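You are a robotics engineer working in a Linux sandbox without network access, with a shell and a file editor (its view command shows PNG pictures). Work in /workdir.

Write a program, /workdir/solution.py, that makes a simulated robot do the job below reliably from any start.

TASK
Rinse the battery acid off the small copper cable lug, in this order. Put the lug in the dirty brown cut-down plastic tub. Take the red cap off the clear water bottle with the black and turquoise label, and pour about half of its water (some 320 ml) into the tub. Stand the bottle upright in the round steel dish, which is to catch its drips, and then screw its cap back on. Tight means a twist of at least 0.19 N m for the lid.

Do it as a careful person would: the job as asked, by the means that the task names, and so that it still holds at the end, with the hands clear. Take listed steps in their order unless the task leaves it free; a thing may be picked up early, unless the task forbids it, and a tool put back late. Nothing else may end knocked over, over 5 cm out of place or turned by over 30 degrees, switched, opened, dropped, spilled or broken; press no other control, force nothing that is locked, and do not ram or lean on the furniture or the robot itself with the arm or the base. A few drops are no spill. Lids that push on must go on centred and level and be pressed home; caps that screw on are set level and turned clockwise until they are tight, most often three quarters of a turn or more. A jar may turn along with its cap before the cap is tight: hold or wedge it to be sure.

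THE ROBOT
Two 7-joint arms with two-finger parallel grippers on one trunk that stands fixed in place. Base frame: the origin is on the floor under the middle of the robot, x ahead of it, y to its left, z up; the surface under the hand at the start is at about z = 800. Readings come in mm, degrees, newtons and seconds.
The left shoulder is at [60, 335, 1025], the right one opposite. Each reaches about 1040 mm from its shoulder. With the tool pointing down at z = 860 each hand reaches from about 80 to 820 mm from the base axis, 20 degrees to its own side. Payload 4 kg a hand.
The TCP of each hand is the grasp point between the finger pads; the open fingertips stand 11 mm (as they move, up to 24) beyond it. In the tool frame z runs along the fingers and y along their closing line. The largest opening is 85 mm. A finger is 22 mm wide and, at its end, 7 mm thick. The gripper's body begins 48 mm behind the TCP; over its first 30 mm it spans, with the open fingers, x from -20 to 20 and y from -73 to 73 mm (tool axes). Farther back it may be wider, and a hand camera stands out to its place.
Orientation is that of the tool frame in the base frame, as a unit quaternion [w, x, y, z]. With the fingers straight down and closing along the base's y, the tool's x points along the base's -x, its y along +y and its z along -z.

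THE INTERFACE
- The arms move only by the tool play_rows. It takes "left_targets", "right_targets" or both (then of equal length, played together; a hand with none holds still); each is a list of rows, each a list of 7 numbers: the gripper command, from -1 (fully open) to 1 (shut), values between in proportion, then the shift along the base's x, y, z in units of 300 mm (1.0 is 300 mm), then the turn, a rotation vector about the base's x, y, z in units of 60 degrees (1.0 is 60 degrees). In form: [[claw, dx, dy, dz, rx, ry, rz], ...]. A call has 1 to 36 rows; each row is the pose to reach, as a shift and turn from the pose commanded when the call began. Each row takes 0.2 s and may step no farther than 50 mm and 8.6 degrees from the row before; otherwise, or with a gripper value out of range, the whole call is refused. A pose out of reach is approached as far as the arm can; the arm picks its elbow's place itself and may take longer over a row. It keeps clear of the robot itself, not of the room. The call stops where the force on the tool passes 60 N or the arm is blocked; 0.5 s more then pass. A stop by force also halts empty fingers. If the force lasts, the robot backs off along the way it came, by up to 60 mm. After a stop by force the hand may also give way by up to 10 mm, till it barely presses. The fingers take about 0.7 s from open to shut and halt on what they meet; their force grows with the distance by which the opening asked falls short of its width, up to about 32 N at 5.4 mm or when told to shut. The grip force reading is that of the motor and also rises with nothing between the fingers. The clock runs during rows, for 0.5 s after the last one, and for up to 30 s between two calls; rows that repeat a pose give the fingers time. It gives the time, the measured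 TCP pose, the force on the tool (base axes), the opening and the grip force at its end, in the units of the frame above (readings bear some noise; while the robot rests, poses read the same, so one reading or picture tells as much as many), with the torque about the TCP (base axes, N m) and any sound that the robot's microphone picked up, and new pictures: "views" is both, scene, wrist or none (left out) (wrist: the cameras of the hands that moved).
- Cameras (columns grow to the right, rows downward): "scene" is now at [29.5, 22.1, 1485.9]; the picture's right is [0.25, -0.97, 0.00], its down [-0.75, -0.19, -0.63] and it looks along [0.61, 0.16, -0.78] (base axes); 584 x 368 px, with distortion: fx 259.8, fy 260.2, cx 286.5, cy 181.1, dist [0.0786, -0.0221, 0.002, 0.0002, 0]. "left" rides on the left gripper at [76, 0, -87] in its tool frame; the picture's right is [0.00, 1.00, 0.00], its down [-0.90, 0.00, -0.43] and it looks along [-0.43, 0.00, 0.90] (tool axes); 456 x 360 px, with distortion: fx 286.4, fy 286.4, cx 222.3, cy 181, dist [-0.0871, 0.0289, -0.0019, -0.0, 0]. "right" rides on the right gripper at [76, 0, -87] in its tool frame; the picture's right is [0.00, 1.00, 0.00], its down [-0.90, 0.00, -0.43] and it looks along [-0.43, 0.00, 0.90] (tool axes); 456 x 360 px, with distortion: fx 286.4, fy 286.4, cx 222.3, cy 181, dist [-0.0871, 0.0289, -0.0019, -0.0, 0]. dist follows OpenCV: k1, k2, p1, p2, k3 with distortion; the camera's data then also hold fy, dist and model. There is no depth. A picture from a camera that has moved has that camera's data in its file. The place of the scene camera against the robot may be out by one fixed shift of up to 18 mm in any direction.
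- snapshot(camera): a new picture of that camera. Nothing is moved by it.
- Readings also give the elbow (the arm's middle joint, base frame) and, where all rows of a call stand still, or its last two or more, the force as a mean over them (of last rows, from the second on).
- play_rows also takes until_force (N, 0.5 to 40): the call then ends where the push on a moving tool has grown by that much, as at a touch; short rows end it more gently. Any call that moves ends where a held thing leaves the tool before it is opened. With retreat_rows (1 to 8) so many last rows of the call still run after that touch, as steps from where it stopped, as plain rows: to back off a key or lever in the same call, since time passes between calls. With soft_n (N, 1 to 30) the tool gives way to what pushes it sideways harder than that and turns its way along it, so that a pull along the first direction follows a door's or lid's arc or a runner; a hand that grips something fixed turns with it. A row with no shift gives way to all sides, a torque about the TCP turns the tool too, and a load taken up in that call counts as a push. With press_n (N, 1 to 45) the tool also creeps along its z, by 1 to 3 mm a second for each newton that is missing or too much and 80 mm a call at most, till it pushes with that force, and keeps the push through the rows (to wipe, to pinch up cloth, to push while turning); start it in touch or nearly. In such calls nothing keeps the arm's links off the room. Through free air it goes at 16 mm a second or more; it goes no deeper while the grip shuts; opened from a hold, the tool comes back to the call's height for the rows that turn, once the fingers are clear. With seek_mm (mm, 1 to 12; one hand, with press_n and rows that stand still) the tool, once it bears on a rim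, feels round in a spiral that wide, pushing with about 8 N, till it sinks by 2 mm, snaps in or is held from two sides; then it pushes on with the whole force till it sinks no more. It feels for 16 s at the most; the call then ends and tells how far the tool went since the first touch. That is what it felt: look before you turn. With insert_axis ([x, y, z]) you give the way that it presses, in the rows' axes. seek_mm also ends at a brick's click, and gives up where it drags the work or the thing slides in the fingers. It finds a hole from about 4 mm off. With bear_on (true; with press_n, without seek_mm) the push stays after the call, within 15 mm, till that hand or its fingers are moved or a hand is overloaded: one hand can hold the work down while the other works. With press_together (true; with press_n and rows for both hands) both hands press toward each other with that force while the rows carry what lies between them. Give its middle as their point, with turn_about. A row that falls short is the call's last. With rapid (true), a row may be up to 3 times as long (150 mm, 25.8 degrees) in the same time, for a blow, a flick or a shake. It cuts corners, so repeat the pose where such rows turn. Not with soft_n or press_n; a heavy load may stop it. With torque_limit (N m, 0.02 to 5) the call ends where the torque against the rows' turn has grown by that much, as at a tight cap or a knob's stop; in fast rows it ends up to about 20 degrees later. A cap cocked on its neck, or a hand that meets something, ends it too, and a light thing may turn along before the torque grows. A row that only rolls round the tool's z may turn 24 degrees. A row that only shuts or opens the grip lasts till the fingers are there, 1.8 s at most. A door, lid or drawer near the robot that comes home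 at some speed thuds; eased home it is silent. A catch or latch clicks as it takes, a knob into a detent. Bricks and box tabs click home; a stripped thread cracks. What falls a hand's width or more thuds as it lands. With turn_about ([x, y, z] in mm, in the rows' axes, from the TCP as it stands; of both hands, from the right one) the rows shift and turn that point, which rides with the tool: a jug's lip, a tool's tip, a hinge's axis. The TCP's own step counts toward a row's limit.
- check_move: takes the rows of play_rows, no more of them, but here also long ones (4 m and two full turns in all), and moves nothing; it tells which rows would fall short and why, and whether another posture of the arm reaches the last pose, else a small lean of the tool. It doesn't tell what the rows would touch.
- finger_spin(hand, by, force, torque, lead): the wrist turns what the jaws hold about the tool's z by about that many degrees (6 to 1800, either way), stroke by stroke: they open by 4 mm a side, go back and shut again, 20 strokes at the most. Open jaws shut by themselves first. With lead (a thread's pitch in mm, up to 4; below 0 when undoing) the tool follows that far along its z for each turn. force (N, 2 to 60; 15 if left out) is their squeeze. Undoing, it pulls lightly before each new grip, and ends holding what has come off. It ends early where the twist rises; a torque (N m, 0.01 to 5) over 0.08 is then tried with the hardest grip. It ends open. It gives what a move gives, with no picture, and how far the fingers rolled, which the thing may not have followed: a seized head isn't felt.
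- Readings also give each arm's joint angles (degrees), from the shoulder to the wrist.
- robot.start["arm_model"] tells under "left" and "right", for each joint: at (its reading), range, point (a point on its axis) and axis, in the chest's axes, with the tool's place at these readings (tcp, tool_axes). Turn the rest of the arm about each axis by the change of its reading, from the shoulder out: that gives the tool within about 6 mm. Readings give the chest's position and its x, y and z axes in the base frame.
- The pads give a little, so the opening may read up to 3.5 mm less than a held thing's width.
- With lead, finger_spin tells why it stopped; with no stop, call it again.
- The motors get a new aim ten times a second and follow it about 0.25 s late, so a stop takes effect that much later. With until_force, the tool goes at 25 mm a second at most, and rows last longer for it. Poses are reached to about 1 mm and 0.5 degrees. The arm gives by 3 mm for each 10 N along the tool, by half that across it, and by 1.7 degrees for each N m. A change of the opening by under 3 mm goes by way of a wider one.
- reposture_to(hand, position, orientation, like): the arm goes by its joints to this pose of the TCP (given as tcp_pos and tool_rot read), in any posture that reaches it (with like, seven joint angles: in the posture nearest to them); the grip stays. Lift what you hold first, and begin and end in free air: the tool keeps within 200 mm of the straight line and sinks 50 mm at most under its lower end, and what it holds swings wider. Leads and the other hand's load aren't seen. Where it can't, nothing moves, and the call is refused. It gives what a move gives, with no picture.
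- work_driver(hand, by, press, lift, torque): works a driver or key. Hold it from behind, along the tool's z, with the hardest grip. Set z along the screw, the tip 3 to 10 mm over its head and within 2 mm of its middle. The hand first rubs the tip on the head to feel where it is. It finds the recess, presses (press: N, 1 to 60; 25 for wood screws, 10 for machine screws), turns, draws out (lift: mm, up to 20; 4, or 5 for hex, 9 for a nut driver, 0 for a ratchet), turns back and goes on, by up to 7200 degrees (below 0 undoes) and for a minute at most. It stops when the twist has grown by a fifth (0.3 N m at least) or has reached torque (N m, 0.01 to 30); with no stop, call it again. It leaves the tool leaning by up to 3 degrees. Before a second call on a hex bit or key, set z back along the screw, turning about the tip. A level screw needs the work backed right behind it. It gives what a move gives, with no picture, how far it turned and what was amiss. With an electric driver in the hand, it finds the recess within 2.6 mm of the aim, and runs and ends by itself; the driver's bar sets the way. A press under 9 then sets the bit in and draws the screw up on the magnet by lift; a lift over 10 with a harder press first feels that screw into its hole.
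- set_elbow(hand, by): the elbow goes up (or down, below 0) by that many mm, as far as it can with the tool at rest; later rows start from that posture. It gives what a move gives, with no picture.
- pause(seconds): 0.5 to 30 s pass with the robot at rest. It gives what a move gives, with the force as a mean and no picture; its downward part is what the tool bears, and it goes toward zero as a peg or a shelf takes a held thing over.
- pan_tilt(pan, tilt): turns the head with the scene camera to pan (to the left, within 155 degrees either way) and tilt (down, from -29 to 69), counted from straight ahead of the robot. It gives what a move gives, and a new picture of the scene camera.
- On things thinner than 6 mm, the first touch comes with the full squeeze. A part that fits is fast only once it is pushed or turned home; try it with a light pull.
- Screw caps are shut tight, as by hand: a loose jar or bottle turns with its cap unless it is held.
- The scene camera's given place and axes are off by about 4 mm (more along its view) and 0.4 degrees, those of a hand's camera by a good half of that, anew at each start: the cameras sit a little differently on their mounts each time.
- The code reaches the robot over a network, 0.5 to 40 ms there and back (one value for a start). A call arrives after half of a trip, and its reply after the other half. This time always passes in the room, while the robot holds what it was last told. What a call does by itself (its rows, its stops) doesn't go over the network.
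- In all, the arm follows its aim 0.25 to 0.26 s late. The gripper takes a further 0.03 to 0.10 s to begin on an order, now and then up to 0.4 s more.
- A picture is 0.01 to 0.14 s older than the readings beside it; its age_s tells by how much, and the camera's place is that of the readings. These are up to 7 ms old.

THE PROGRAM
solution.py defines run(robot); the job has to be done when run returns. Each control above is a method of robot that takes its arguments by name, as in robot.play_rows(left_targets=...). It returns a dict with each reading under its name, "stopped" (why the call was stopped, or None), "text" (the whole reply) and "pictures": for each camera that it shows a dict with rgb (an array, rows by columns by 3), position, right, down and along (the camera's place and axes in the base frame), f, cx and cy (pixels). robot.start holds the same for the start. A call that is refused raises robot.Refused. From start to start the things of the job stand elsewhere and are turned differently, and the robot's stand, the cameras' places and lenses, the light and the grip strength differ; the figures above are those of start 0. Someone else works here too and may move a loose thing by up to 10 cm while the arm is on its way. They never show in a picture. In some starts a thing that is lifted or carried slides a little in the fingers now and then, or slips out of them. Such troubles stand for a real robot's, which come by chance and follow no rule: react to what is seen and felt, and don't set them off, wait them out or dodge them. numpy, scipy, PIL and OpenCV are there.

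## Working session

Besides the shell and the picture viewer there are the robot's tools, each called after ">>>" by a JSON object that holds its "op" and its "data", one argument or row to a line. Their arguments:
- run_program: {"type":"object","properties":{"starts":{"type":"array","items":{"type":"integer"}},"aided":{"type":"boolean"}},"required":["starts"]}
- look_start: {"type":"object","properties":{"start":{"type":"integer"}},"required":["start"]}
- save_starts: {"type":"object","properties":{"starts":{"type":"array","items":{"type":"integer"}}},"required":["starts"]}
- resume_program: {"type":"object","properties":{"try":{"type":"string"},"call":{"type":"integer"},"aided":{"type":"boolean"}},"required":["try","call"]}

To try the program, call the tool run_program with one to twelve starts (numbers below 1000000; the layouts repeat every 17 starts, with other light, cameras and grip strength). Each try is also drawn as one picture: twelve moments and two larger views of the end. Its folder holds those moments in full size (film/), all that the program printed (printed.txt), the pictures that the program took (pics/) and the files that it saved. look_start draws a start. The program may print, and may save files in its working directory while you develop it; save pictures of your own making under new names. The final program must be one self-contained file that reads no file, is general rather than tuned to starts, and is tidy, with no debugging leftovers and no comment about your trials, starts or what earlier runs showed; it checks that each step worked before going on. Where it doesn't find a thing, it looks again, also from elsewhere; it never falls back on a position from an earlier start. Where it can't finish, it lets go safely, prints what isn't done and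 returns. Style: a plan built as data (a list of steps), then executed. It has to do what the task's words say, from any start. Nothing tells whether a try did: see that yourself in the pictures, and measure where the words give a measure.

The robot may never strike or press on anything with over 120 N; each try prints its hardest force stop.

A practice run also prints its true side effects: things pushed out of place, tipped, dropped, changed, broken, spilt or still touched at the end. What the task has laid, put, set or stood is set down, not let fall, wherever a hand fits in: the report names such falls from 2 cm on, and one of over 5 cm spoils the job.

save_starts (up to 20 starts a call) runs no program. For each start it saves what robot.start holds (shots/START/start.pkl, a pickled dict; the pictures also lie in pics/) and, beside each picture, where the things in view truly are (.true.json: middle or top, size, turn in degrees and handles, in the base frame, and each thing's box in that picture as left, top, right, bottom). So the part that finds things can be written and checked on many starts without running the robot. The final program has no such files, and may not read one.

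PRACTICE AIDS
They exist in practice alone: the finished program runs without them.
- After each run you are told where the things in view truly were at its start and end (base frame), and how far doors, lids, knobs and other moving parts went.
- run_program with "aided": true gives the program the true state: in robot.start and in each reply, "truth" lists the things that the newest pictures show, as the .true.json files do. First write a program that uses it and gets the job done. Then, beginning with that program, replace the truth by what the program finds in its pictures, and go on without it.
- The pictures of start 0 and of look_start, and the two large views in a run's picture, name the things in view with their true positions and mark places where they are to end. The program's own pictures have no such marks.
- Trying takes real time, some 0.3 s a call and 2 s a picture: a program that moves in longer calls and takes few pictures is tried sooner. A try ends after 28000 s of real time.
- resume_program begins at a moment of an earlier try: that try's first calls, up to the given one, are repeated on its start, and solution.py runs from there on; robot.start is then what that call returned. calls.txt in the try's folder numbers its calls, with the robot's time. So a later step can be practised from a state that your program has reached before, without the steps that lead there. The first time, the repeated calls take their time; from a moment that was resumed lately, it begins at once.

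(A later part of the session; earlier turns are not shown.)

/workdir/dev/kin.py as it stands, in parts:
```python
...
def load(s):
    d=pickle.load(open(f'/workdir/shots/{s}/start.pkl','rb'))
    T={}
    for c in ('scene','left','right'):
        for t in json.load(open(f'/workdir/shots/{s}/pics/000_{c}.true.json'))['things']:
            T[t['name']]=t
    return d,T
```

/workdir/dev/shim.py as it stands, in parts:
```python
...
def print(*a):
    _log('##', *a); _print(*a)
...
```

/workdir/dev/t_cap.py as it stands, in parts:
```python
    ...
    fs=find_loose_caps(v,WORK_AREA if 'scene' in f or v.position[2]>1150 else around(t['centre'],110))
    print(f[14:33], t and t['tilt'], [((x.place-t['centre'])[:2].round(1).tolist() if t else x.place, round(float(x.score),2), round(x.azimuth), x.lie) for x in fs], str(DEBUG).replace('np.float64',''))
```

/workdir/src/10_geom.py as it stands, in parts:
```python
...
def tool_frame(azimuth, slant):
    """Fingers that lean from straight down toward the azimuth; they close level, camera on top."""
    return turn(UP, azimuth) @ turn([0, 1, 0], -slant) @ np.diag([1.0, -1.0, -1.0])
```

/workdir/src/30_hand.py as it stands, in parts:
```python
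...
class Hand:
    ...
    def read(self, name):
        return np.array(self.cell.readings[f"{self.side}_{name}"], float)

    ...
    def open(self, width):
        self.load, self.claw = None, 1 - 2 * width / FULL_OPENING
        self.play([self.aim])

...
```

```bash
cd /workdir && sed -n 1,300p src/40_steps.py
```

```text
# ---------------------------------------------------------------------------------- the survey

def survey(cell):
    view = View(cell.robot.start["pictures"]["scene"])
    for thing in (LUG, TUB, BOTTLE, DISH):
        for find in thing.finder(view, WORK_AREA)[:1]:
            cell.places.setdefault(thing, find.place)
    for hand in (cell.left, cell.right):
        if hand.posture is None:
            hand.reposture("from above", raised(rest_pose(hand), LOOKOUT["left"]))
    for hand, things in ((cell.left, (BOTTLE, DISH)), (cell.right, (LUG, TUB))):
        for thing in things:
            if thing not in cell.places:
                locate(cell, hand, thing, finder=bottle_finder(cell) if thing is BOTTLE else None)
                hand.move(rest_pose(hand))
    view = cell.left.look()
    cell.bare_places = sorted((np.array([x, y, BENCH]) for y in range(400, 641, 40) for x in (510, 480, 540)),
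                              key=lambda place: max(clutter(view, place), 0.03))


def all_are_found(cell):
    return all(thing in cell.places for thing in (LUG, TUB, BOTTLE, DISH))


# ------------------------------------------------------------------------------------- the lug

def fingertips_at(place, azimuth, slant):
    frame = tool_frame(azimuth, slant)
    return Pose(place - FINGERTIP * frame[:, 2] + 11 * abs(np.sin(np.radians(slant))) * UP, frame)


def lug_grip(cell, lug):
    """Fingertips on the bench astride the lug's barrel, as upright as reach and neighbours allow."""
    hand = cell.right
    ahead = bearing(hand.shoulder, lug.place)
    off = askew(ahead, lug.azimuth)
    azimuths = [ahead + off] + [ahead + off - 180 * np.sign(off)] * bool(abs(off) > 40)
    barrel = at_height(lug.place + 7 * heading(lug.azimuth), BENCH)
    return first_fit(cell, hand, [fingertips_at(barrel, azimuth + more, slant)
                                  for slant in (0, 15, -15, 30) for more in (0, 20, -20) for azimuth in azimuths])


def pick_up_lug(cell):
    hand = cell.right
    rise(hand)
    hand.open(LUG_GAPE)
    locate(cell, hand, TUB)
    lug = close_in(cell, hand, LUG, locate(cell, hand, LUG), lambda lug: shifted(lug_grip(cell, lug), 58 * UP))
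    grip = lug_grip(cell, lug)
    travel(cell, hand, shifted(grip, 20 * UP))
    hand.feel(shifted(grip, -3 * UP), 3)
    hand.grasp(LUG)
    hand.move(shifted(hand.aim, 98 * UP), 0.5)


def over_tub(cell, rise_by):
    """The right hand with its fingertips so far over the middle of the tub's floor."""
    tub = at_height(cell.places[TUB], TUB_FLOOR)
    ahead = bearing(cell.right.shoulder, tub)
    poses = [fingertips_at(tub, ahead + off, slant) for slant in (0, 15) for off in (0, -30, 30, -60, 60, -90, 90)]
    return shifted(first_fit(cell, cell.right, poses, spared=[TUB]), rise_by * UP)


def put_lug_in_tub(cell):
    hand = cell.right
    if hand.load is not LUG:
        if LUG in cell.taken and lug_is_in_tub(cell):
            return
        pick_up_lug(cell)
    close_in(cell, hand, TUB, Find(cell.places[TUB], 0), lambda _: over_tub(cell, 92))
    hand.move(over_tub(cell, 75))
    hand.feel(over_tub(cell, 0))
    down = hand.pose.position[2] < over_tub(cell, 12).position[2]
    if down:
        hand.open(float(hand.read("opening")) + 7)  # any wider, and the knuckles wedge in the tub
    hand.move(over_tub(cell, 92), 0.4)
    if not down:
        raise Trouble("the hand met something over the tub's floor")


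def lug_is_in_tub(cell):
    hand = cell.right
    hand.move(raised(hand.aim, max(hand.aim.position[2], TUB_RIM + 90)))
    hand.open(LUG_GAPE)
    tub = close_in(cell, hand, TUB, Find(cell.places[TUB], 0), lambda _: over_tub(cell, 132))
    return shows_copper(hand.look(), at_height(tub.place, TUB_FLOOR + 4), TUB_RADIUS - 8)


# --------------------------------------------------------------------------- holding the bottle

def bottle_finder(cell):
    """What shows of the standing bottle from above: its cap, or else its neck."""
    if cell.capped:
        return lambda view, area: find_cap_tops(view, area, cell.ground + CAP_TOP)
    return lambda view, area: find_necks(view, area, cell.ground)


def cap_pose(cell, place, z, off=0.0):
    """The left hand on a cap's axis, turned `off` from the line that runs out from its shoulder."""
    return Pose(at_height(place, z), tool_frame(bearing(cell.left.shoulder, place) + off, CAP_SLANT))


def stroke_span(cell, place, z):
    """How far the left hand can swing round a cap to either side."""
    for span in (50, 40, 30, 20):
        if cell.left.reaches(cap_pose(cell, place, z, span)):
            return span
    raise Trouble("the cap is out of the left hand's reach")


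def centre_on_bottle(cell):
    """Looks at the bottle's top from two sides, which gives its place and the error of the camera's own."""
    hand, finder, z = cell.left, bottle_finder(cell), cell.ground + CAP_TOP + 64
    place, frames, seen = locate(cell, hand, BOTTLE, finder=finder).place, [], []
    span = stroke_span(cell, place, z)
    for off in (span, -span):
        hand.move(cap_pose(cell, place, z, off))
        if not spot(cell, hand, BOTTLE, place, 25, finder):
            raise Trouble("the bottle is not where it was")
        frames.append(hand.pose.frame)
        seen.append(cell.places[BOTTLE])
    shift = np.linalg.lstsq((frames[0] - frames[1])[:2], (seen[1] - seen[0])[:2], rcond=0.1)[0]
    if np.linalg.norm(hand.camera_shift + shift) > 10:
        raise Trouble("the bottle is not where it was")
    hand.camera_shift += shift
    cell.places[BOTTLE] = seen[1] + frames[1] @ shift


def bottle_grip(cell, place, ground, azimuth, lead_in):
    """The right hand's side grip on a bottle, from as near to the given azimuth as is in reach."""
    for off in (0, 10, -10, 20, -20, 30, -30, 40, -40):
        grip = Pose(at_height(place, ground + BOTTLE_GRIP), tool_frame(azimuth + off, BOTTLE_SLANT))
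        if all(cell.right.reaches(pose) for pose in (grip, raised(grip, CARRY), drawn_back(grip, lead_in))):
            return grip
    raise Trouble("the bottle is out of the right hand's reach")


def withdraw_right(cell):
    """Lets go of the standing bottle and waits well to the right of it, ready for a side grip."""
    hand, bottle = cell.right, cell.places[BOTTLE]
    hand.open(FULL_OPENING)
    if hand.posture == "from the side":
        hand.move(drawn_back(hand.aim, max(115 - apart(hand.aim.position, bottle), 0)), 0.4)
    rise(hand)
    waiting = Pose(np.array([450.0, min(-280.0, bottle[1] - 330), OVERHEAD]), tool_frame(90, BOTTLE_SLANT))
    if hand.posture == "from the side":
        hand.move(waiting)
    else:
        hand.move(Pose(waiting.position, hand.aim.frame))
        hand.reposture("from the side", waiting)


def grip_bottle(cell):
    hand = cell.right
    hand.squeeze(BOTTLE, BOTTLE_SQUEEZE)
    cell.band, cell.slide = bottle_marks(hand.look(), hand.pose)[1], 0.0


def hold_bottle(cell):
    left, right = cell.left, cell.right
    withdraw_right(cell)
    rise(left)
    left.open(FULL_OPENING)
    centre_on_bottle(cell)
    place = cell.places[BOTTLE]
    grip = bottle_grip(cell, place, cell.ground, 70, lead_in=170)
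    for way_left in (170, 110, 65, 0):
        right.trim(drawn_back(grip, way_left), 1.0 if way_left > 100 else 0.5)
        if not spot(cell, left, BOTTLE, place, 5, bottle_finder(cell)):
            raise Trouble("the bottle is not where it was")
    grip_bottle(cell)
    if not spot(cell, left, BOTTLE, right.pose.position, 8, bottle_finder(cell)):
        right.open(FULL_OPENING)
        raise Trouble("the bottle does not stand in the middle of the grip")


def bottle_is_held(cell):
    return cell.right.load is BOTTLE


# ------------------------------------------------------------------------- carrying the bottle

def gauge_slide(cell):
    """Reads off the holding hand's camera how far the bottle has sunk in the fingers."""
    ring, band = bottle_marks(cell.right.look(), cell.right.pose)
    if ring is not None:
        cell.slide = RING_HEIGHT - BOTTLE_GRIP - ring
    elif band is not None and cell.band is not None:
        cell.slide = max(cell.band - band, 0.0)


def carry_bottle(cell, goal):
    """Takes the upright bottle to over a pose, high enough to pass the tub and the dish."""
    hand = cell.right
    for pose in (hand.aim, goal):
        hand.move(raised(pose, CARRY + cell.slide), 0.6)
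    gauge_slide(cell)


def stand_bottle(cell, grip):
    """Lowers the bottle till the ground bears it, and takes it anew at the given grip."""
    hand = cell.right
    hand.move(shifted(grip, (45 + cell.slide) * UP), 0.5)
    touched = hand.feel(shifted(grip, -15 * UP), 3.5)
    gauge_slide(cell)
    if not touched or hand.pose.position[2] - cell.slide > grip.position[2] + 16:
        hand.move(raised(grip, CARRY + cell.slide), 0.5)
        raise Trouble("the bottle's foot did not come down where it should")
    hand.open(FULL_OPENING)
    cell.places[BOTTLE] = grip.position
    hand.trim(grip, 0.5)
    grip_bottle(cell)


def bottle_is_in_the_air(cell):
    return bottle_is_held(cell) and BOTTLE not in cell.places


def put_bottle_back(cell):
    if bottle_is_in_the_air(cell):
        carry_bottle(cell, cell.home)
        stand_bottle(cell, cell.home)


def lift_bottle(cell):
    left, right = cell.left, cell.right
    left.move(raised(left.aim, LOOKOUT["left"]))
    left.move(rest_pose(left))
    put_bottle_back(cell)
    cell.home = raised(right.aim, cell.ground + BOTTLE_GRIP)
    del cell.places[BOTTLE]
    right.move(shifted(right.aim, 25 * UP), 0.2)
    right.move(raised(right.aim, CARRY), 0.4)


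def bottle_hangs_well(cell):
    if not bottle_is_in_the_air(cell):
        return False
    gauge_slide(cell)
    return cell.slide < MOST_SLIDE


# ------------------------------------------------------------------------------- taking the cap

def unscrew_cap(cell):
    hand, place, z = cell.left, cell.places[BOTTLE], cell.ground + CAP_TOP + CAP_GRIP
    if CAP in cell.taken and cap_is_off(cell):
        return
    span = stroke_span(cell, place, z)
    hand.open(CAP_GAPE)
    hand.move(cap_pose(cell, place, z + 25, -span))
    for turned in range(0, 900, 2 * span):
        hand.trim(cap_pose(cell, place, z + min(THREAD_LEAD * turned, THREAD_RISE), -span))
        hand.grasp(CAP)
        end = cap_pose(cell, place, z + min(THREAD_LEAD * (turned + 2 * span), THREAD_RISE), span)
        hand.play(hand.path(end, 4, 7))
        if turned + 2 * span >= 280:
            if not hand.feel(shifted(end, 22 * UP)):
                hand.move(shifted(end, 45 * UP))
                cell.capped, cell.turned = False, 0.0
                return
            hand.move(end)
        hand.open(CAP_GAPE)
    raise Trouble("the cap does not come off")


def cap_is_off(cell):
    """Whether the hand has lifted the cap away or, if it has lost it, the bare neck shows."""
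    hand, place = cell.left, cell.places[BOTTLE]
    if hand.load is not CAP:
        hand.open(CAP_GAPE)
        hand.move(cap_pose(cell, place, cell.ground + CAP_TOP + 64))
        cell.capped = not find_necks(hand.look(), around(place, 10), cell.ground)
    return not cell.capped


def bench_grips(cell, place):
    """The left hand's usual grip on a cap that stands on the bench, from all sides in turn."""
    return [cap_pose(cell, place, BENCH + CAP_HEIGHT + CAP_GRIP, off)
            for off in (-40, 40, -20, 20, 0, -65, 65, -90, 90, -115, 115)]


def free_places(cell):
    return [place for place in cell.bare_places if apart(place, cell.places.get(BOTTLE, (0, 0))) > 140]


def set_down(cell, hand, pose):
    """Lowers what the hand holds to a pose on the bench by touch, lets go, and rises a little."""
    travel(cell, hand, shifted(pose, 45 * UP))
    hand.move(shifted(pose, 22 * UP), 0.5)
    hand.feel(shifted(pose, -6 * UP), 3)
    if hand.pose.position[2] > pose.position[2] + 19:
        hand.move(shifted(pose, 60 * UP), 0.5)
        raise Trouble("something is in the way on the bench")
    cell.places[hand.load] = pose.position
    hand.open(CAP_GAPE)
    hand.move(shifted(pose, 64 * UP), 0.6)
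```

```bash
cd /workdir && sed -n 300,600p src/40_steps.py; cat src/50_plan.py; cat dev/shim.py
```

```text
def set_cap_aside(cell):
    hand = cell.left
    pose = first_fit(cell, hand, [grip for place in free_places(cell) for grip in bench_grips(cell, place)[:5]])
    cell.cap_place = pose.position
    if hand.load is CAP:
        set_down(cell, hand, pose)
    rise(hand)


def left_hand_is_free(cell):
    return cell.left.load is None


# ------------------------------------------------------------------------------------ the pour

def pour_pose(cell, azimuth, tilt):
    """The right hand's pose, with the bottle rolled about the azimuth and its lip over the tub."""
    tub, way, frame = cell.places[TUB], heading(azimuth - 90), tool_frame(azimuth, BOTTLE_SLANT)
    if tilt == 0:
        return Pose(at_height(tub - 140 * way, CARRY + cell.slide), frame)
    roll = turn(heading(azimuth), tilt)
    foot_below_lip = BOTTLE_HEIGHT * np.cos(np.radians(tilt)) + 23 * np.sin(np.radians(tilt))
    lip = at_height(tub - 12 * way, max(TUB_RIM + 40, BENCH + 50 + foot_below_lip))
    return Pose(lip - roll @ ((BOTTLE_HEIGHT - BOTTLE_GRIP - cell.slide) * UP + 13 * way), roll @ frame)


def pour_azimuth(cell):
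    for azimuth in (70, 80, 60, 90, 50, 100, 110, 120, 130):
        if all(cell.right.reaches(pour_pose(cell, azimuth, tilt)) for tilt in (0, 60, 90)):
            return azimuth
    raise Trouble("the tub is out of the right hand's reach")


def tilt_through(cell, azimuth, start, end, step):
    tilts = np.linspace(start, end, int(np.ceil(abs(end - start) / step)) + 1)[1:]
    cell.right.play([pour_pose(cell, azimuth, tilt) for tilt in tilts])


def dose(cell, azimuth):
    """Tilts on by small steps, weighing the bottle after each, till enough has run out."""
    tilt_through(cell, azimuth, 60, cell.tilt - 8, 2)
    tilt_through(cell, azimuth, cell.tilt - 8, cell.tilt, 0.7)
    while cell.tilt < LAST_TILT:
        missing = DOSE - AFTERFLOW - (cell.full_weight - cell.right.weigh(2))
        if missing < 0:
            break
        step = float(np.clip(missing / 70, 0.3, 1.5))
        tilt_through(cell, azimuth, cell.tilt, cell.tilt + step, 0.7)
        cell.tilt += step
    tilt_through(cell, azimuth, cell.tilt, 60, 3)


def pour(cell):
    left, right = cell.left, cell.right
    if cell.full_weight is None:
        cell.full_weight = right.weigh(5)
    carry_bottle(cell, pour_pose(cell, pour_azimuth(cell), 0))
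    left.move(lookout(left, cell.places[TUB], 130))
    if not rim_is_at(left, TUB, cell.places[TUB], 6):
        locate(cell, left, TUB, aside=130)
        carry_bottle(cell, pour_pose(cell, pour_azimuth(cell), 0))
    azimuth = pour_azimuth(cell)
    try:
        right.move(pour_pose(cell, azimuth, 60), 0.6)
        gauge_slide(cell)
        right.move(pour_pose(cell, azimuth, 60), 0.4)
        if not rim_is_at(left, TUB, cell.places[TUB], 10):
            raise Trouble("the tub is not where it was")
        dose(cell, azimuth)
    finally:
        right.move(pour_pose(cell, azimuth, 0), 0.6)


def enough_is_poured(cell):
    poured = cell.full_weight - cell.right.weigh(5)
    print(f"About {poured:.0f} ml are in the tub.")
    return poured > DOSE - DOSE_MARGIN


# ------------------------------------------------------------------------------------ the dish

def stand_bottle_in_dish(cell):
    left, right = cell.left, cell.right
    dish = locate(cell, left, DISH, aside=130).place
    grip = bottle_grip(cell, dish, DISH_FLOOR, bearing(right.shoulder, dish) + 20, lead_in=115)
    carry_bottle(cell, grip)
    try:
        if not rim_is_at(left, DISH, dish, 10):
            raise Trouble("the dish is not where it was")
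        stand_bottle(cell, grip)
    except Trouble:
        if bottle_is_in_the_air(cell):
            carry_bottle(cell, drawn_back(grip, 150))
        raise


def bottle_is_in_dish(cell):
    return rim_is_at(cell.left, DISH, cell.places[BOTTLE], 20)


# ------------------------------------------------------------------------------ fetching the cap

def slanted_grip(place, centre_rise, azimuth, slant):
    """Fingers whose line runs through the middle of a cap on the bench, with their tips just clear of it."""
    frame = tool_frame(azimuth, slant)
    return drawn_back(Pose(at_height(place, BENCH + centre_rise), frame), (FINGERTIP + 1 - centre_rise) / -frame[2, 2])


def take_from_bench(cell, hand, grip):
    travel(cell, hand, shifted(grip, 60 * UP))
    hand.trim(shifted(grip, 26 * UP), 0.5)
    hand.feel(grip, 3)
    hand.grasp(CAP)
    hand.move(shifted(hand.aim, 60 * UP), 0.5)


def shift_fallen_cap(cell, cap):
    """Brings a fallen cap to a free place, or gives it a quarter turn if it lies there already."""
    hand, lying = cell.left, cap.lie == ON_ITS_SIDE
    middle = CAP_RADIUS if lying else CAP_HEIGHT / 2
    tipping = [Pose(at_height(place, BENCH + FINGERTIP), tool_frame(TIP_AZIMUTH, TIP_SLANT + 90))
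               for place in free_places(cell)]
    cell.cap_place = first_fit(cell, hand, tipping).position
    off = askew(TIP_AZIMUTH, cap.azimuth) * lying
    if cap.lie != UPRIGHT and apart(cap.place, cell.cap_place) < 40 and abs(off) < 20:
        quarter, grips = 90, [(TIP_AZIMUTH + off, TIP_SLANT)]
    else:
        ahead = bearing(hand.shoulder, cap.place)
        off = askew(ahead, cap.azimuth)
        offs = (off, off - 180 * np.sign(off)) if lying else (0, 30, -30, 60, -60, 90, -90, 120, -120)
        quarter, grips = 0, [(ahead + off, slant) for slant in (0, 15, 30) for off in offs]
    grip = first_fit(cell, hand, [slanted_grip(cap.place, middle, *grip) for grip in grips])
    take_from_bench(cell, hand, grip)
    frame = tool_frame(TIP_AZIMUTH, np.degrees(np.arcsin(grip.frame[2, 0])) + quarter)
    depth = np.linalg.norm(at_height(cap.place, BENCH + middle) - grip.position)
    middle = CAP_RADIUS if lying != bool(quarter) else CAP_HEIGHT / 2
    set_down(cell, hand, drawn_back(Pose(at_height(cell.cap_place, BENCH + middle), frame), depth))


def pick_up_cap(cell):
    """Picks up the cap; if it has strayed or fallen over, that is first put right with the other arm away."""
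    hand = cell.left
    if hand.load is CAP:
        set_cap_aside(cell)
    for _ in range(8):
        rise(hand)
        hand.open(CAP_GAPE)
        cap = locate(cell, hand, CAP)
        strayed = apart(cap.place, cell.cap_place) > 120
        if strayed:
            withdraw_right(cell)
        cap = close_in(cell, hand, CAP, cap,
                       lambda cap: shifted(first_fit(cell, hand, bench_grips(cell, cap.place)), 64 * UP))
        if strayed or cap.lie != UPRIGHT:
            withdraw_right(cell)
            shift_fallen_cap(cell, cap)
        elif not bottle_is_held(cell):
            hold_bottle(cell)
        else:
            take_from_bench(cell, hand, first_fit(cell, hand, bench_grips(cell, cap.place)))
            return
    raise Trouble("the cap does not come to stand upright")


def cap_is_held(cell):
    return cell.left.load is CAP


# ---------------------------------------------------------------------------- closing the bottle

def set_cap_on_neck(cell):
    hand, seated = cell.left, cell.ground + CAP_TOP + THREAD_RISE + CAP_GRIP
    over = cap_pose(cell, cell.places[BOTTLE], seated + 32)
    beside = shifted(over, -38 * heading(bearing(hand.shoulder, over.position)))
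    hand.move(raised(hand.aim, seated + 50))
    hand.move(shifted(beside, 18 * UP))
    hand.move(beside, 0.5)
    view, tcp = hand.look(), hand.pose.position
    necks = find_necks(view, around(over.position, 15), cell.ground)
    caps = find_cap_tops(view, around(tcp, 15), tcp[2] - CAP_GRIP)
    if necks and caps:
        cell.places[BOTTLE] = necks[0].place
        hand.trim(Pose(at_height(necks[0].place + tcp - caps[0].place, seated + 26), over.frame), 0.5)
        hand.feel(raised(hand.aim, seated - 8))
        if hand.pose.position[2] > seated + 6:
            hand.play([hand.aim] * 3, press_n=6, seek_mm=6, insert_axis=[0, 0, -1])
    if hand.pose.position[2] > seated + 6:
        hand.move(raised(hand.aim, seated + 40), 0.5)
        set_cap_aside(cell)
        raise Trouble("the cap does not go over the neck")
    hand.open(CAP_GAPE)
    cell.capped = True


def cap_sits_on_neck(cell):
    if not cell.capped:
        return False
    view, area, top = cell.left.look(), around(cell.places[BOTTLE], 6), cell.ground + CAP_TOP + THREAD_RISE
    for cap in find_cap_tops(view, area, top)[:1]:
        cell.places[BOTTLE] = cap.place
    cell.capped = bool(find_caps(view, widened(area, 3), top))
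    return cell.capped


def screw_cap_tight(cell):
    hand, place, z = cell.left, cell.places[BOTTLE], cell.ground + CAP_TOP + THREAD_RISE + CAP_GRIP
    span, snug = stroke_span(cell, place, z), False
    while not snug and cell.turned < 720:
        hand.open(CAP_GAPE)
        hand.trim(cap_pose(cell, place, z - min(THREAD_LEAD * cell.turned, THREAD_RISE), span))
        hand.grasp(CAP)
        start = hand.aim
        end = cap_pose(cell, place, z - min(THREAD_LEAD * (cell.turned + 2 * span), THREAD_RISE), -span)
        snug = hand.play(hand.path(end, 4, 6), torque_limit=0.25)
        cell.turned -= turn_between(start.frame, hand.pose.frame)[2]
    if not snug or cell.turned < 150:
        unscrew_cap(cell)
        set_cap_aside(cell)
        raise Trouble("the cap did not take the thread")
    for _ in range(12):
        if hand.read("wrist_torque")[2] > TIGHT:
            break
        hand.move(Pose(hand.aim.position, turn(UP, -1.5) @ hand.aim.frame))


def cap_is_tight(cell):
    twist = cell.left.read("wrist_torque")[2]
    print(f"The cap took {cell.turned:.0f} degrees and a twist of {twist:.2f} N m.")
    return twist > 0.25


def clear_hands(cell):
    cell.left.open(CAP_GAPE + 10)
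    rise(cell.left)
    withdraw_right(cell)
    cell.left.move(lookout(cell.left, cell.places[BOTTLE], 0))


def all_is_in_place(cell):
    view = cell.left.look()
    caps = find_cap_tops(view, around(cell.places[BOTTLE], 15), DISH_FLOOR + CAP_TOP)
    return bool(caps and find_dishes(view, around(caps[0].place, 30)))


# ---------------------------------------------------------------------------------- letting go

def free_left_hand(cell):
    if cell.left.load is CAP and not cell.capped:
        set_cap_aside(cell)
    cell.left.open(CAP_GAPE + 10)
    cell.left.move(raised(cell.left.aim, LOOKOUT["left"]))
    cell.left.move(rest_pose(cell.left))


def free_right_hand(cell):
    hand = cell.right
    if hand.load is LUG:
        set_down(cell, hand, lug_grip(cell, Find(cell.places[LUG], 0)))
    put_bottle_back(cell)
    if hand.posture == "from the side":
        withdraw_right(cell)
    rise(hand)


# ------------------------------------------------------------------------------------ the plan

# A step's `needs` are earlier steps; each is done again first if its check no longer holds.
Step = namedtuple("Step", "goal act check tries needs", defaults=((),))

PLAN = [
    Step("find the lug, the tub, the bottle and the dish", survey, all_are_found, 2),
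    Step("put the lug in the tub", put_lug_in_tub, lug_is_in_tub, 6),
    Step("take hold of the bottle", hold_bottle, bottle_is_held, 4),
    Step("take the cap off", unscrew_cap, cap_is_off, 3, [hold_bottle]),
    Step("set the cap aside", set_cap_aside, left_hand_is_free, 3),
    Step("lift the bottle", lift_bottle, bottle_hangs_well, 6, [hold_bottle]),
    Step("pour half of the water into the tub", pour, enough_is_poured, 5, [lift_bottle]),
    Step("stand the bottle in the dish", stand_bottle_in_dish, bottle_is_in_dish, 4, [lift_bottle]),
    Step("pick up the cap", pick_up_cap, cap_is_held, 4),
    Step("set the cap on the neck", set_cap_on_neck, cap_sits_on_neck, 4, [pick_up_cap]),
    Step("screw the cap tight", screw_cap_tight, cap_is_tight, 3, [set_cap_on_neck]),
    Step("take the hands away", clear_hands, all_is_in_place, 2),
]
STEP_OF = {step.act: step for step in PLAN}


def carry_out(cell, step):
    for _ in range(step.tries):
        try:
            if not all(STEP_OF[need].check(cell) or carry_out(cell, STEP_OF[need]) for need in step.needs):
                return False
            step.act(cell)
            if step.check(cell):
                return True
            print(f"Tried to {step.goal}, but the check failed.")
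        except Trouble as trouble:
            print(f"Tried to {step.goal}, but {trouble}.")
    return False


def let_go(cell):
    """Sets down what the hands hold and takes them away, as far as that can be done safely."""
    for free_hand in (free_left_hand, free_right_hand):
        try:
            free_hand(cell)
        except Trouble as trouble:
            print(f"Tried to let go, but {trouble}.")


def run(robot):
    cell = Cell(robot)
    for done, step in enumerate(PLAN):
        if not carry_out(cell, step):
            let_go(cell)
            print("Not done: " + "; ".join(step.goal for step in PLAN[done:]) + ".")
            return
    print("The job is done.")


# ---- DEV SHIM (never part of the final program)
import pickle as _pk, time as _tm, traceback as _tb
np.set_printoptions(precision=1, suppress=True, linewidth=200)
_S = dict(n=0, truth={}, log=open('log.txt', 'w'), step='')
_NAMES = {'cable lug': 'lug', 'cut-down tub': 'tub', 'deionised water bottle': 'bottle', 'lid': 'lid', 'steel parts dish': 'dish', 'dish': 'dishtop'}
_print = print
def _log(*a):
    _print(*a, file=_S['log']); _S['log'].flush()
def print(*a):
    _log('##', *a); _print(*a)
def _truth(reply):
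    fresh = {}
    for th in reply.get('truth') or []:
        if th['name'] in _NAMES:
            fresh[_NAMES[th['name']]] = {k: v for k, v in th.items() if k not in ('name', 'size', 'box')}
    _S['truth'].update(fresh)
    return fresh
_call = Cell.call
def _logged(self, control, **k):
    try:
        r = _call(self, control, **k)
    except Trouble as e:
        _log('REFUSED', e); raise
    fresh = _truth(r)
    side = k.get('hand') or k.get('camera') or ('left' if 'left_targets' in k else 'right')
    extra = {a: b for a, b in k.items() if not a.endswith('targets') and a not in ('position', 'orientation', 'like', 'hand', 'camera')}
    rows = k.get(side + '_targets')
    R = self.readings
    if control in ('snapshot', 'pan_tilt'):
        cam = k.get('camera', 'scene')
        _pk.dump(dict(pic=r['pictures'][cam], truth=fresh, step=_S['step'], shift=getattr(self, cam).camera_shift.copy() if cam != 'scene' else None, state={a: b for a, b in R.items() if a not in ('pictures', 'truth', 'arm_model')}), open(f"snap_{_S['n']:03d}_{cam}_{_S['step']}.pkl", 'wb'))
        _log(f"{R['clock']:6.1f} snap {_S['n']} {cam}", '; '.join(f"{n} {np.array(t.get('centre', t.get('top')))} y{t.get('yaw')} t{t.get('tilt')}" for n, t in fresh.items() if n != 'dishtop'))
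        _S['n'] += 1
    else:
        g = lambda n: np.array(R[f'{side}_{n}'])
        _log(f"{R['clock']:6.1f} {control[:6]} {side[0]} {len(rows) if rows else ''} {extra or ''} p{g('tcp_pos')} w{g('opening')}/{g('grasp_force'):.0f} e{g('elbow').round().astype(int)} F{g('contact_force')} T{np.round(g('wrist_torque'), 2).tolist()} q{g('joint angles').round().astype(int)}")
    for l in r.get('text', '').split('\n'):
        if l and not l.startswith(('left', 'right', 'clock', 'chest', 'head', 'taken')): _log('      >', l[:260])
    return r
Cell.call = _logged
_spot = spot
def spot(cell, hand, thing, guess, reach, finder=None):
    f = _spot(cell, hand, thing, guess, reach, finder)
    t = _S['truth'].get({'cap': 'lid'}.get(thing.name, thing.name))
    _log('      spot', thing.name, f and (f.place, round(float(f.score), 2), round(f.azimuth), f.lie, DEBUG[-2:] if thing is CAP else ''), 'ERR', f and t and f.place[:2] - t['centre'][:2], 'shift', hand.camera_shift)
    return f
_gauge = gauge_slide
def gauge_slide(cell):
    DEBUG.clear(); _gauge(cell); t = _S['truth'].get('bottle'); r = cell.right.pose
    true = t and 16 - (tool_frame(0, 72) @ r.frame.T @ (np.array(t['centre']) - r.position))[2]
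    _log('      gauge', round(cell.slide, 1), 'true', true and round(true, 1), 'band0', cell.band, DEBUG)
_carry = carry_out
def carry_out(cell, step):
    _S['step'] = step.act.__name__[:10]; _log('=====', step.goal)
    ok = _carry(cell, step)
    _log(f"[{cell.readings['clock']:.0f}s/{_tm.time() - _S['t0']:.0f}] {step.act.__name__} {ok}")
    return ok
_run = run
def run(robot):
    _S['t0'] = _tm.time(); _log(_truth(robot.start))
    try:
        _run(robot)
    except Exception:
        _log(_tb.format_exc()); raise
```

```bash
cd /workdir && ls runs | tail -12; grep -h -B2 'gauge' runs/014_start2/log.txt | sed -E 's/ F\[[^]]*\] T\[[^]]*\]//; s/np.float64//g; s/; (tub|dish|lug)[^;]*//g; s/ +/ /g' | cut -c1-170 | head -50; cat dev/sheet.py; cat dev/tv.py; cat dev/band.py
```

```text
010_start9
011_start6
012_start6
013_start6
014_start10
014_start11
014_start12
014_start2
014_start5
014_start6
014_start7
014_start8
 139.2 play_r r 8 p[ 470.6 170.3 1017.4] w70.7/27 e[ 418 -410 1229] q[-11 62 -74 110 5 -11 58]
 139.2 snap 16 right lug [435. -37. 809.] y-142.0 t0; bottle [ 471. 171. 1014.] y-105.0 t0; lid [510. 400. 811.] y136.0 t0
 gauge 0.0 true 19.4 band0 37.5 [0.03]
--
===== pour half of the water into the tub
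 139.2 snap 17 right lug [435. -37. 809.] y-142.0 t0; bottle [ 471. 171. 1014.] y-105.0 t0; lid [510. 400. 811.] y136.0 t0
 gauge 0.0 true 19.4 band0 37.5 [0.02]
--
 150.1 play_r r 18 p[ 301.4 -92.4 1017.6] w70.7/28 e[ 295 -668 1120] q[-53 78 -95 123 12 42 73]
 150.1 snap 18 right lug [435. -37. 809.] y-142.0 t0; bottle [ 301. -91. 1014.] y-75.0 t0; lid [510. 400. 811.] y136.0 t0
 gauge 0.0 true 19.6 band0 37.5 [0.02]
--
 158.0 play_r r 19 p[302.9 -92.8 934.4] w70.7/29 e[ 364 -612 1090] q[-42 82 -70 110 -4 57 48]
 158.0 snap 20 right lug [435. -37. 809.] y-142.0 t0; bottle [300. -92. 933.] y-73.0 t60
 gauge 0.0 true 18.8 band0 37.5 [0.1]
--
===== stand the bottle in the dish
 189.8 snap 22 right lug [435. -37. 809.] y-142.0 t0; bottle [ 301. -92. 1014.] y-75.0 t0
 gauge 0.0 true 19.0 band0 37.5 [0.01]
--
 199.5 play_r r 27 p[ 713.5 149.3 1016.9] w70.9/27 e[ 427 -362 1227] q[ -4 62 -59 83 0 -9 53]
 199.5 snap 24 right lug [435. -37. 809.] y-142.0 t0; bottle [ 714. 150. 1013.] y-130.0 t0; lid [510. 400. 811.] y136.0 t0
 gauge 0.0 true 19.9 band0 37.5 [0.04]
--
 > stopped in row 9 (right hand): the force on the tool changed by as much as was asked; the commanded pose now lies on the row's line, as far along as the tool got
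 203.3 snap 26 right lug [435. -37. 809.] y-142.0 t0; bottle [715. 150. 936.] y-130.0 t0; lid [510. 400. 811.] y136.0 t0
 gauge 0.0 true 19.1 band0 37.5 [0.01]
--
 208.3 play_r r 8 p[ 631.9 29.6 1016.8] w70.9/27 e[ 380 -484 1252] q[-24 58 -68 108 8 -16 50]
 208.3 snap 27 right lug [435. -37. 809.] y-142.0 t0; bottle [ 633. 30. 1013.] y-130.0 t0
 gauge 0.0 true 19.8 band0 37.5 [0.1]
## Tried to stand the bottle in the dish, but the bottle's foot did not come down where it should.
 208.3 snap 28 right lug [435. -37. 809.] y-142.0 t0; bottle [ 633. 31. 1013.] y-130.0 t0
 gauge 0.0 true 19.8 band0 37.5 [0.08]
--
 212.8 play_r r 8 p[ 708. 149.9 1015.2] w70.9/27 e[ 424 -360 1231] q[ -3 61 -58 84 4 -10 48]
 212.8 snap 30 right lug [435. -37. 809.] y-142.0 t0; bottle [ 709. 151. 1012.] y-130.0 t0; lid [510. 400. 811.] y136.0 t0
 gauge 0.0 true 19.2 band0 37.5 [0.03]
--
 > stopped in row 8 (right hand): the force on the tool changed by as much as was asked; the commanded pose now lies on the row's line, as far along as the tool got
 216.6 snap 32 right lug [435. -37. 809.] y-142.0 t0; bottle [711. 149. 936.] y-130.0 t0; lid [510. 400. 811.] y136.0 t0
 gauge 0.0 true 19.2 band0 37.5 [0.02]
--
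 221.5 play_r r 8 p[ 632.2 29.9 1016.6] w70.9/27 e[ 378 -480 1255] q[-24 57 -67 108 8 -16 49]
 221.5 snap 33 right lug [435. -37. 809.] y-142.0 t0; bottle [ 633. 31. 1013.] y-130.0 t0
 gauge 0.0 true 19.6 band0 37.5 [0.1]
## Tried to stand the bottle in the dish, but the bottle's foot did not come down where it should.
 221.5 snap 34 right lug [435. -37. 809.] y-142.0 t0; bottle [ 633. 31. 1013.] y-130.0 t0
 gauge 0.0 true 19.6 band0 37.5 [0.1]
--
import sys,glob,pickle,cv2,numpy as np,os
# usage: sheet.py out cols scale files...
out,cols,sc=sys.argv[1],int(sys.argv[2]),float(sys.argv[3]); ims=[]
for f in sys.argv[4:]:
    im=pickle.load(open(f,'rb'))['pic']['rgb'][:,:,::-1].copy() if f.endswith('.pkl') else cv2.imread(f)
    im=cv2.resize(im,None,fx=sc,fy=sc,interpolation=cv2.INTER_CUBIC if sc>1 else cv2.INTER_AREA)
    cv2.putText(im,os.path.basename(f)[:-4].replace('snap_',''),(4,14),0,0.5,(0,255,255),1); ims.append(im)
H=max(i.shape[0] for i in ims); W=max(i.shape[1] for i in ims)
ims=[cv2.copyMakeBorder(i,0,H-i.shape[0],0,W-i.shape[1],0) for i in ims]
while len(ims)%cols: ims.append(np.zeros_like(ims[0]))
cv2.imwrite(out,np.vstack([np.hstack(ims[i:i+cols]) for i in range(0,len(ims),cols)]))
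import sys,glob; sys.path.insert(0,'/workdir/dev')
from kin import load
import pickle, time
for f in sorted(glob.glob('/workdir/src/[012]*.py')): exec(open(f).read())
np.set_printoptions(precision=2,suppress=True,linewidth=200)
def truth(T):
    o={k:np.array(T[n]['centre'],float) for k,n in (('lug','cable lug'),('tub','cut-down tub'),('cap','lid')) if n in T}
    o['dish']=np.array(T['dish']['top'] if 'dish' in T else T['steel parts dish']['centre'],float) if ('dish' in T or 'steel parts dish' in T) else None
    return o
exec(open('/workdir/dev/tv.py').read())
def R_(q): w,x,y,z=q; return Rotation.from_quat([x,y,z,w]).as_matrix()
ims=[]
for f in sorted(glob.glob('/workdir/runs/012_start6/snap_00[0-5]*')):
    d=pickle.load(open(f,'rb')); s=d['state']; v=View(d['pic']); b=np.array(d['truth']['bottle']['centre'],float)
    facing=bearing(b,v.position); row=[]
    for rad,hs in ((37,np.arange(175,95,-.5)),(15.5,np.arange(250,190,-.375))):
        P=np.array([[at_height(b+rad*heading(facing+a),BENCH+h) for a in np.arange(-80,81,1.)] for h in hs])
        u,w,sh=v.project(P); row.append(cv2.remap(d['pic']['rgb'][:,:,::-1].copy(),u.astype('f4'),w.astype('f4'),cv2.INTER_LINEAR)*sh[...,None].astype('u1'))
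        c,sh=v.sample(P); m=(sh&((c[...,1]<-0.25) if rad>20 else (c[...,1]>0.7)))[:,50:111].mean(1)
        print(rad, hs[m>0.5][[0,-1]] if (m>0.5).any() else None, 'red', np.median(c[...,1][:,50:111][m>0.5]) if (m>0.5).any() else None, end=' | ')
    print(np.array(s['right_tcp_pos'])-b)
    ims.append(np.vstack(row))
cv2.imwrite('/workdir/view/band.png',np.hstack(ims))
```

```bash
cd /workdir && for s in 2 5 6 7 8 10 11 12; do echo "start $s"; grep -B1 'gauge' runs/014_start$s/log.txt | grep -v '^--' | paste - - | sed -E 's/np.float64//g' | awk '{printf "%s:%s ", $3, $(NF-5)}'; echo; done
```

```text
start 2
16:0.0 17:0.0 18:0.0 20:0.0 22:0.0 24:0.0 26:0.0 27:0.0 28:0.0 30:0.0 32:0.0 33:0.0 34:0.0 36:0.0 38:0.0 39:0.0 40:0.0 42:0.0 44:0.0 45:0.0 46:0.0 47:0.0 
start 5
16:2.5 17:2.5 18:1.5 20:1.5 22:1.5 24:1.5 26:1.5 
start 6
16:1.0 17:1.0 18:1.5 20:0.0 22:0.0 24:0.0 26:0.0 27:0.0 28:0.0 30:0.0 32:0.0 33:0.0 34:0.0 36:0.0 38:0.0 39:0.0 40:0.0 42:0.0 44:0.0 45:0.0 46:0.0 47:0.0 
start 7
16:0.0 17:0.0 18:3.0 20:7.0 22:5.0 24:5.0 26:5.0 
start 8
16:0.0 17:0.0 18:0.0 20:27.2 22:28.0 23:27.8 24:27.8 26:0.0 28:0.0 30:0.0 
start 10
16:0.0 17:0.0 18:0.0 20:0.0 22:0.0 24:5.5 26:5.5 
start 11
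16:0.0 17:0.0 18:0.0 20:0.0 22:1.0 24:0.0 26:0.0 
start 12
16:0.5 17:0.5 18:0.5 20:24.5 22:24.5 23:10.5 24:8.5 26:0.0 28:0.0 30:0.0 
```

```bash
cd /workdir && ls runs/014_start2/*right* | head -20 | xargs -n1 basename | tr '\n' ' '; python3 dev/sheet.py view/g.png 4 1 runs/014_start2/snap_01[3-6]_right* runs/014_start2/snap_020_right* runs/014_start2/snap_022_right* runs/014_start8/snap_01[3-6]_right* runs/014_start8/snap_020_right* runs/014_start8/snap_022_right* runs/014_start12/snap_01[3-6]_right* runs/014_start12/snap_020_right* runs/014_start12/snap_022_right*
```

```text
snap_001_right_put_lug_in.pkl snap_002_right_put_lug_in.pkl snap_003_right_put_lug_in.pkl snap_004_right_put_lug_in.pkl snap_005_right_put_lug_in.pkl snap_006_right_put_lug_in.pkl snap_014_right_hold_bottl.pkl snap_016_right_lift_bottl.pkl snap_017_right_pour.pkl snap_018_right_pour.pkl snap_020_right_pour.pkl snap_022_right_stand_bott.pkl snap_024_right_stand_bott.pkl snap_026_right_stand_bott.pkl snap_027_right_stand_bott.pkl snap_028_right_stand_bott.pkl snap_030_right_stand_bott.pkl snap_032_right_stand_bott.pkl snap_033_right_stand_bott.pkl snap_034_right_stand_bott.pkl 
```

View /workdir/view/g.png

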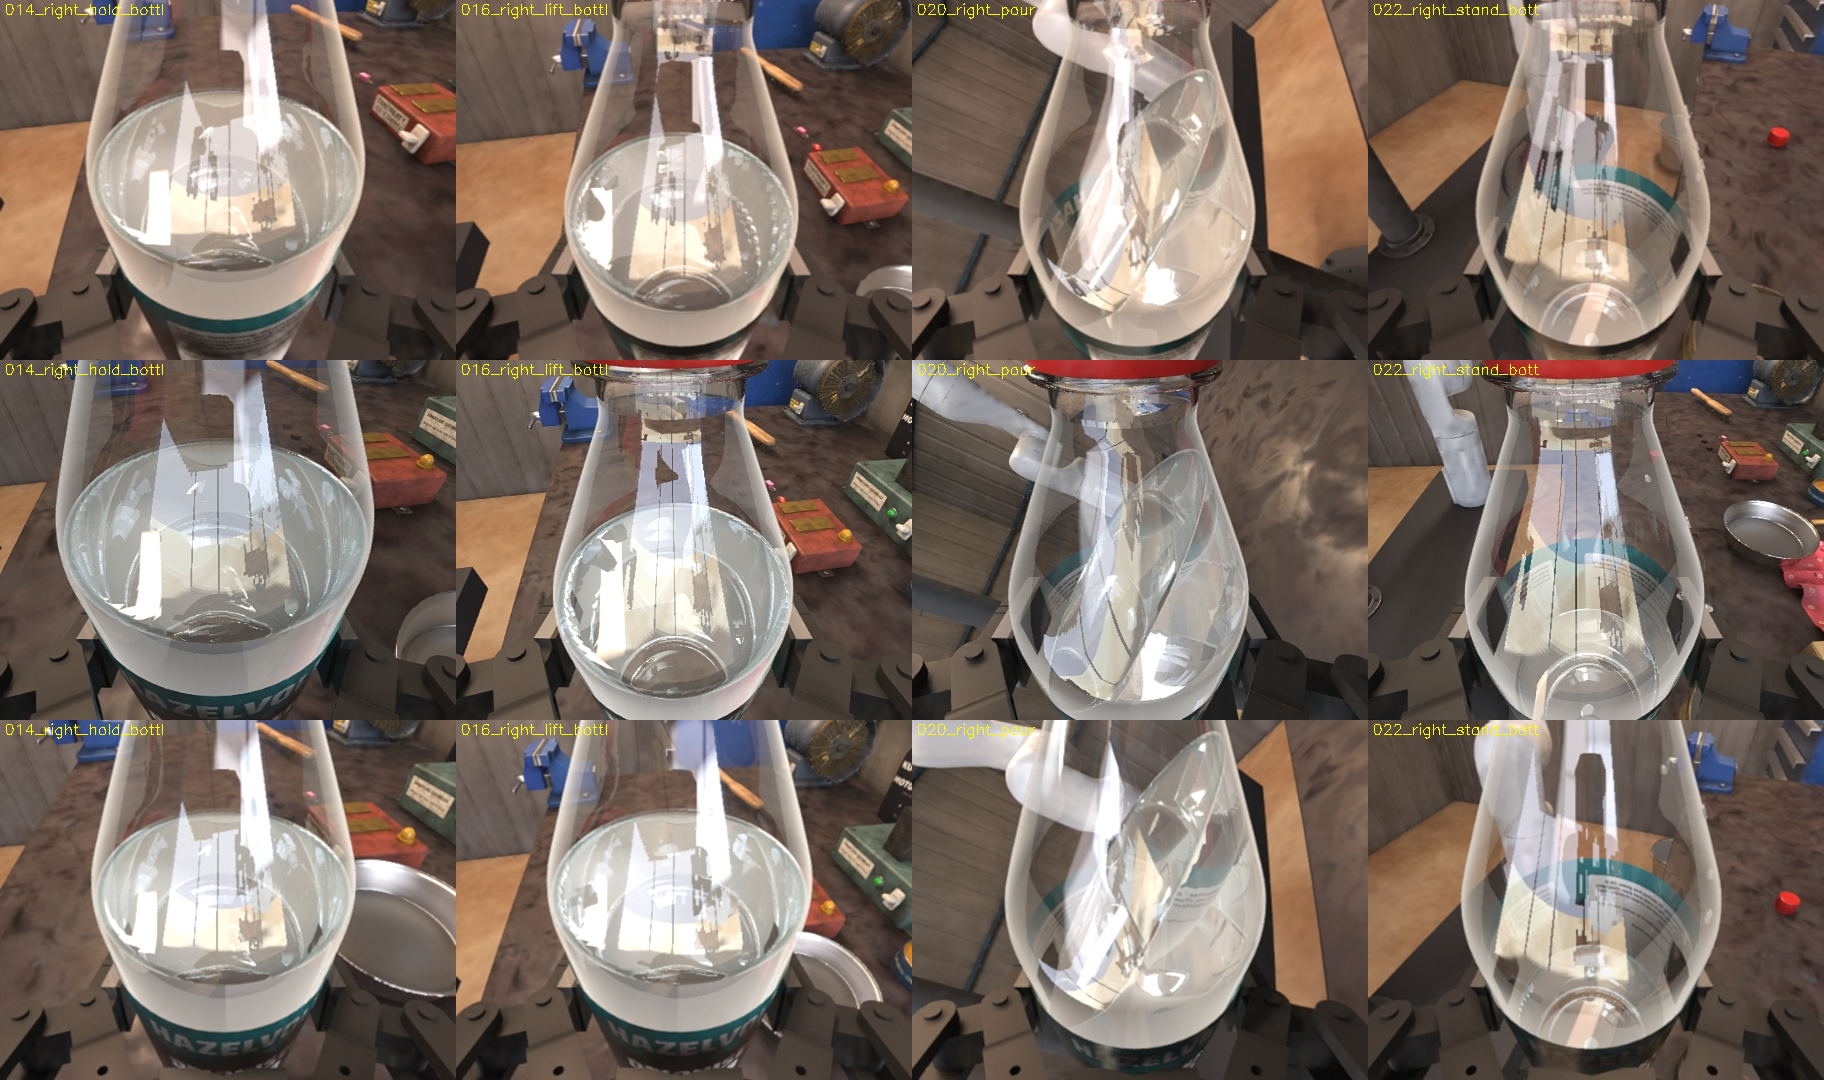

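```bash
cd /workdir && cat > dev/slide2.py <<'EOF'
exec(open('/workdir/dev/tv.py').read())
def R_(q): w,x,y,z=q; return Rotation.from_quat([x,y,z,w]).as_matrix()
for run in sys.argv[1:]:
    out=[]; last=None
    for f in sorted(glob.glob(f'/workdir/runs/{run}/snap_*')):
        d=pickle.load(open(f,'rb')); s=d['state']; t=d['truth'].get('bottle')
        if not t or not 60<s['right_opening']<78: continue
        U=R_(s['right_tool_rot'])@tool_frame(0,72).T
        rel=U.T@(np.array(t['centre'],float)-s['right_tcp_pos'])-[0,0,16]
        tilt=np.degrees(np.arccos(U[2,2]))
        cur=np.r_[rel,t['tilt']-tilt]
        if last is None or np.abs(cur-last).max()>2: out.append(f"{f.split('snap_')[1][:3]}@{s['clock']:.0f}s,{tilt:.0f}deg:{np.round(cur).astype(int).tolist()}"); last=cur
    print(run,' '.join(out))
EOF
python3 dev/slide2.py 014_start{2,5,6,7,8,10,11,12} 010_start{1,2,3,4,5,7,9}; python3 dev/sheet.py view/g.png 4 1 runs/014_start{2,12,8}/snap_0{19,21}_left* runs/014_start2/snap_02{3,5}_left* runs/014_start12/snap_02{5,7,9}_left* runs/014_start8/snap_025_left*
```

```text
014_start2 014@81s,0deg:[1, 0, 0, 0] 016@139s,0deg:[1, 0, -19, 0]
014_start5 014@84s,0deg:[1, 0, 0, 0] 020@154s,60deg:[0, 0, -5, 0] 022@186s,0deg:[0, 0, -5, 3] 027@206s,0deg:[6, 0, 0, 0]
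014_start6 014@79s,0deg:[1, 0, 1, 0] 022@186s,0deg:[-4, 0, -9, 3] 024@195s,0deg:[-3, 0, -16, 4]
014_start7 014@83s,0deg:[0, 0, 0, 0] 018@153s,1deg:[0, 0, -5, -1] 020@163s,60deg:[1, 0, -7, 0] 024@205s,0deg:[0, 0, -13, 2] 027@216s,0deg:[3, 0, 1, 1]
014_start8 014@78s,0deg:[0, 0, 0, 0] 016@133s,0deg:[0, 0, -27, 0] 025@206s,0deg:[1, 0, -1, 0] 031@226s,0deg:[3, 1, 1, 1]
014_start10 014@82s,0deg:[1, 0, -1, 0] 024@185s,1deg:[1, 0, -4, 0] 027@195s,0deg:[3, 0, 1, 0]
014_start11 014@81s,0deg:[1, 0, 0, 0] 027@208s,0deg:[4, 0, -1, 0]
014_start12 014@82s,0deg:[1, 0, 0, 0] 018@147s,0deg:[-1, 0, -5, 2] 025@209s,0deg:[5, 0, 0, 0] 028@218s,0deg:[3, 0, -10, 4] 031@230s,0deg:[15, 0, 0, 0]
010_start1 012@78s,0deg:[1, 0, -1, 0] 017@195s,0deg:[4, 0, -1, 0]
010_start2 012@79s,0deg:[1, 0, -1, 0] 013@133s,0deg:[1, 0, -30, 0] 017@183s,0deg:[0, 0, -30, 3]
010_start3 012@83s,1deg:[2, 0, 0, -1]
010_start4 012@80s,0deg:[0, 0, 0, 0] 013@130s,0deg:[0, 0, -4, 0] 017@182s,0deg:[1, 0, 0, 1]
010_start5 012@84s,0deg:[2, 0, 0, 0] 013@134s,0deg:[2, 0, -26, 0] 014@139s,60deg:[1, 0, -37, 0] 015@175s,1deg:[1, 0, -36, 2]
010_start7 012@84s,0deg:[0, 0, -1, 0]
010_start9 014@96s,0deg:[1, 0, -1, 0] 018@196s,0deg:[-2, 0, -5, 4] 019@210s,0deg:[6, 0, 0, 0][ WARN:0@0.015] global loadsave.cpp:275 findDecoder imread_('runs/014_start12/snap_025_left*'): can't open/read file: check file path/integrity
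Traceback (most recent call last):
  File "/workdir/dev/sheet.py", line 6, in <module>
    im=cv2.resize(im,None,fx=sc,fy=sc,interpolation=cv2.INTER_CUBIC if sc>1 else cv2.INTER_AREA)
cv2.error: OpenCV(4.12.0) /io/opencv/modules/imgproc/src/resize.cpp:4208: error: (-215:Assertion failed) !ssize.empty() in function 'resize'
```

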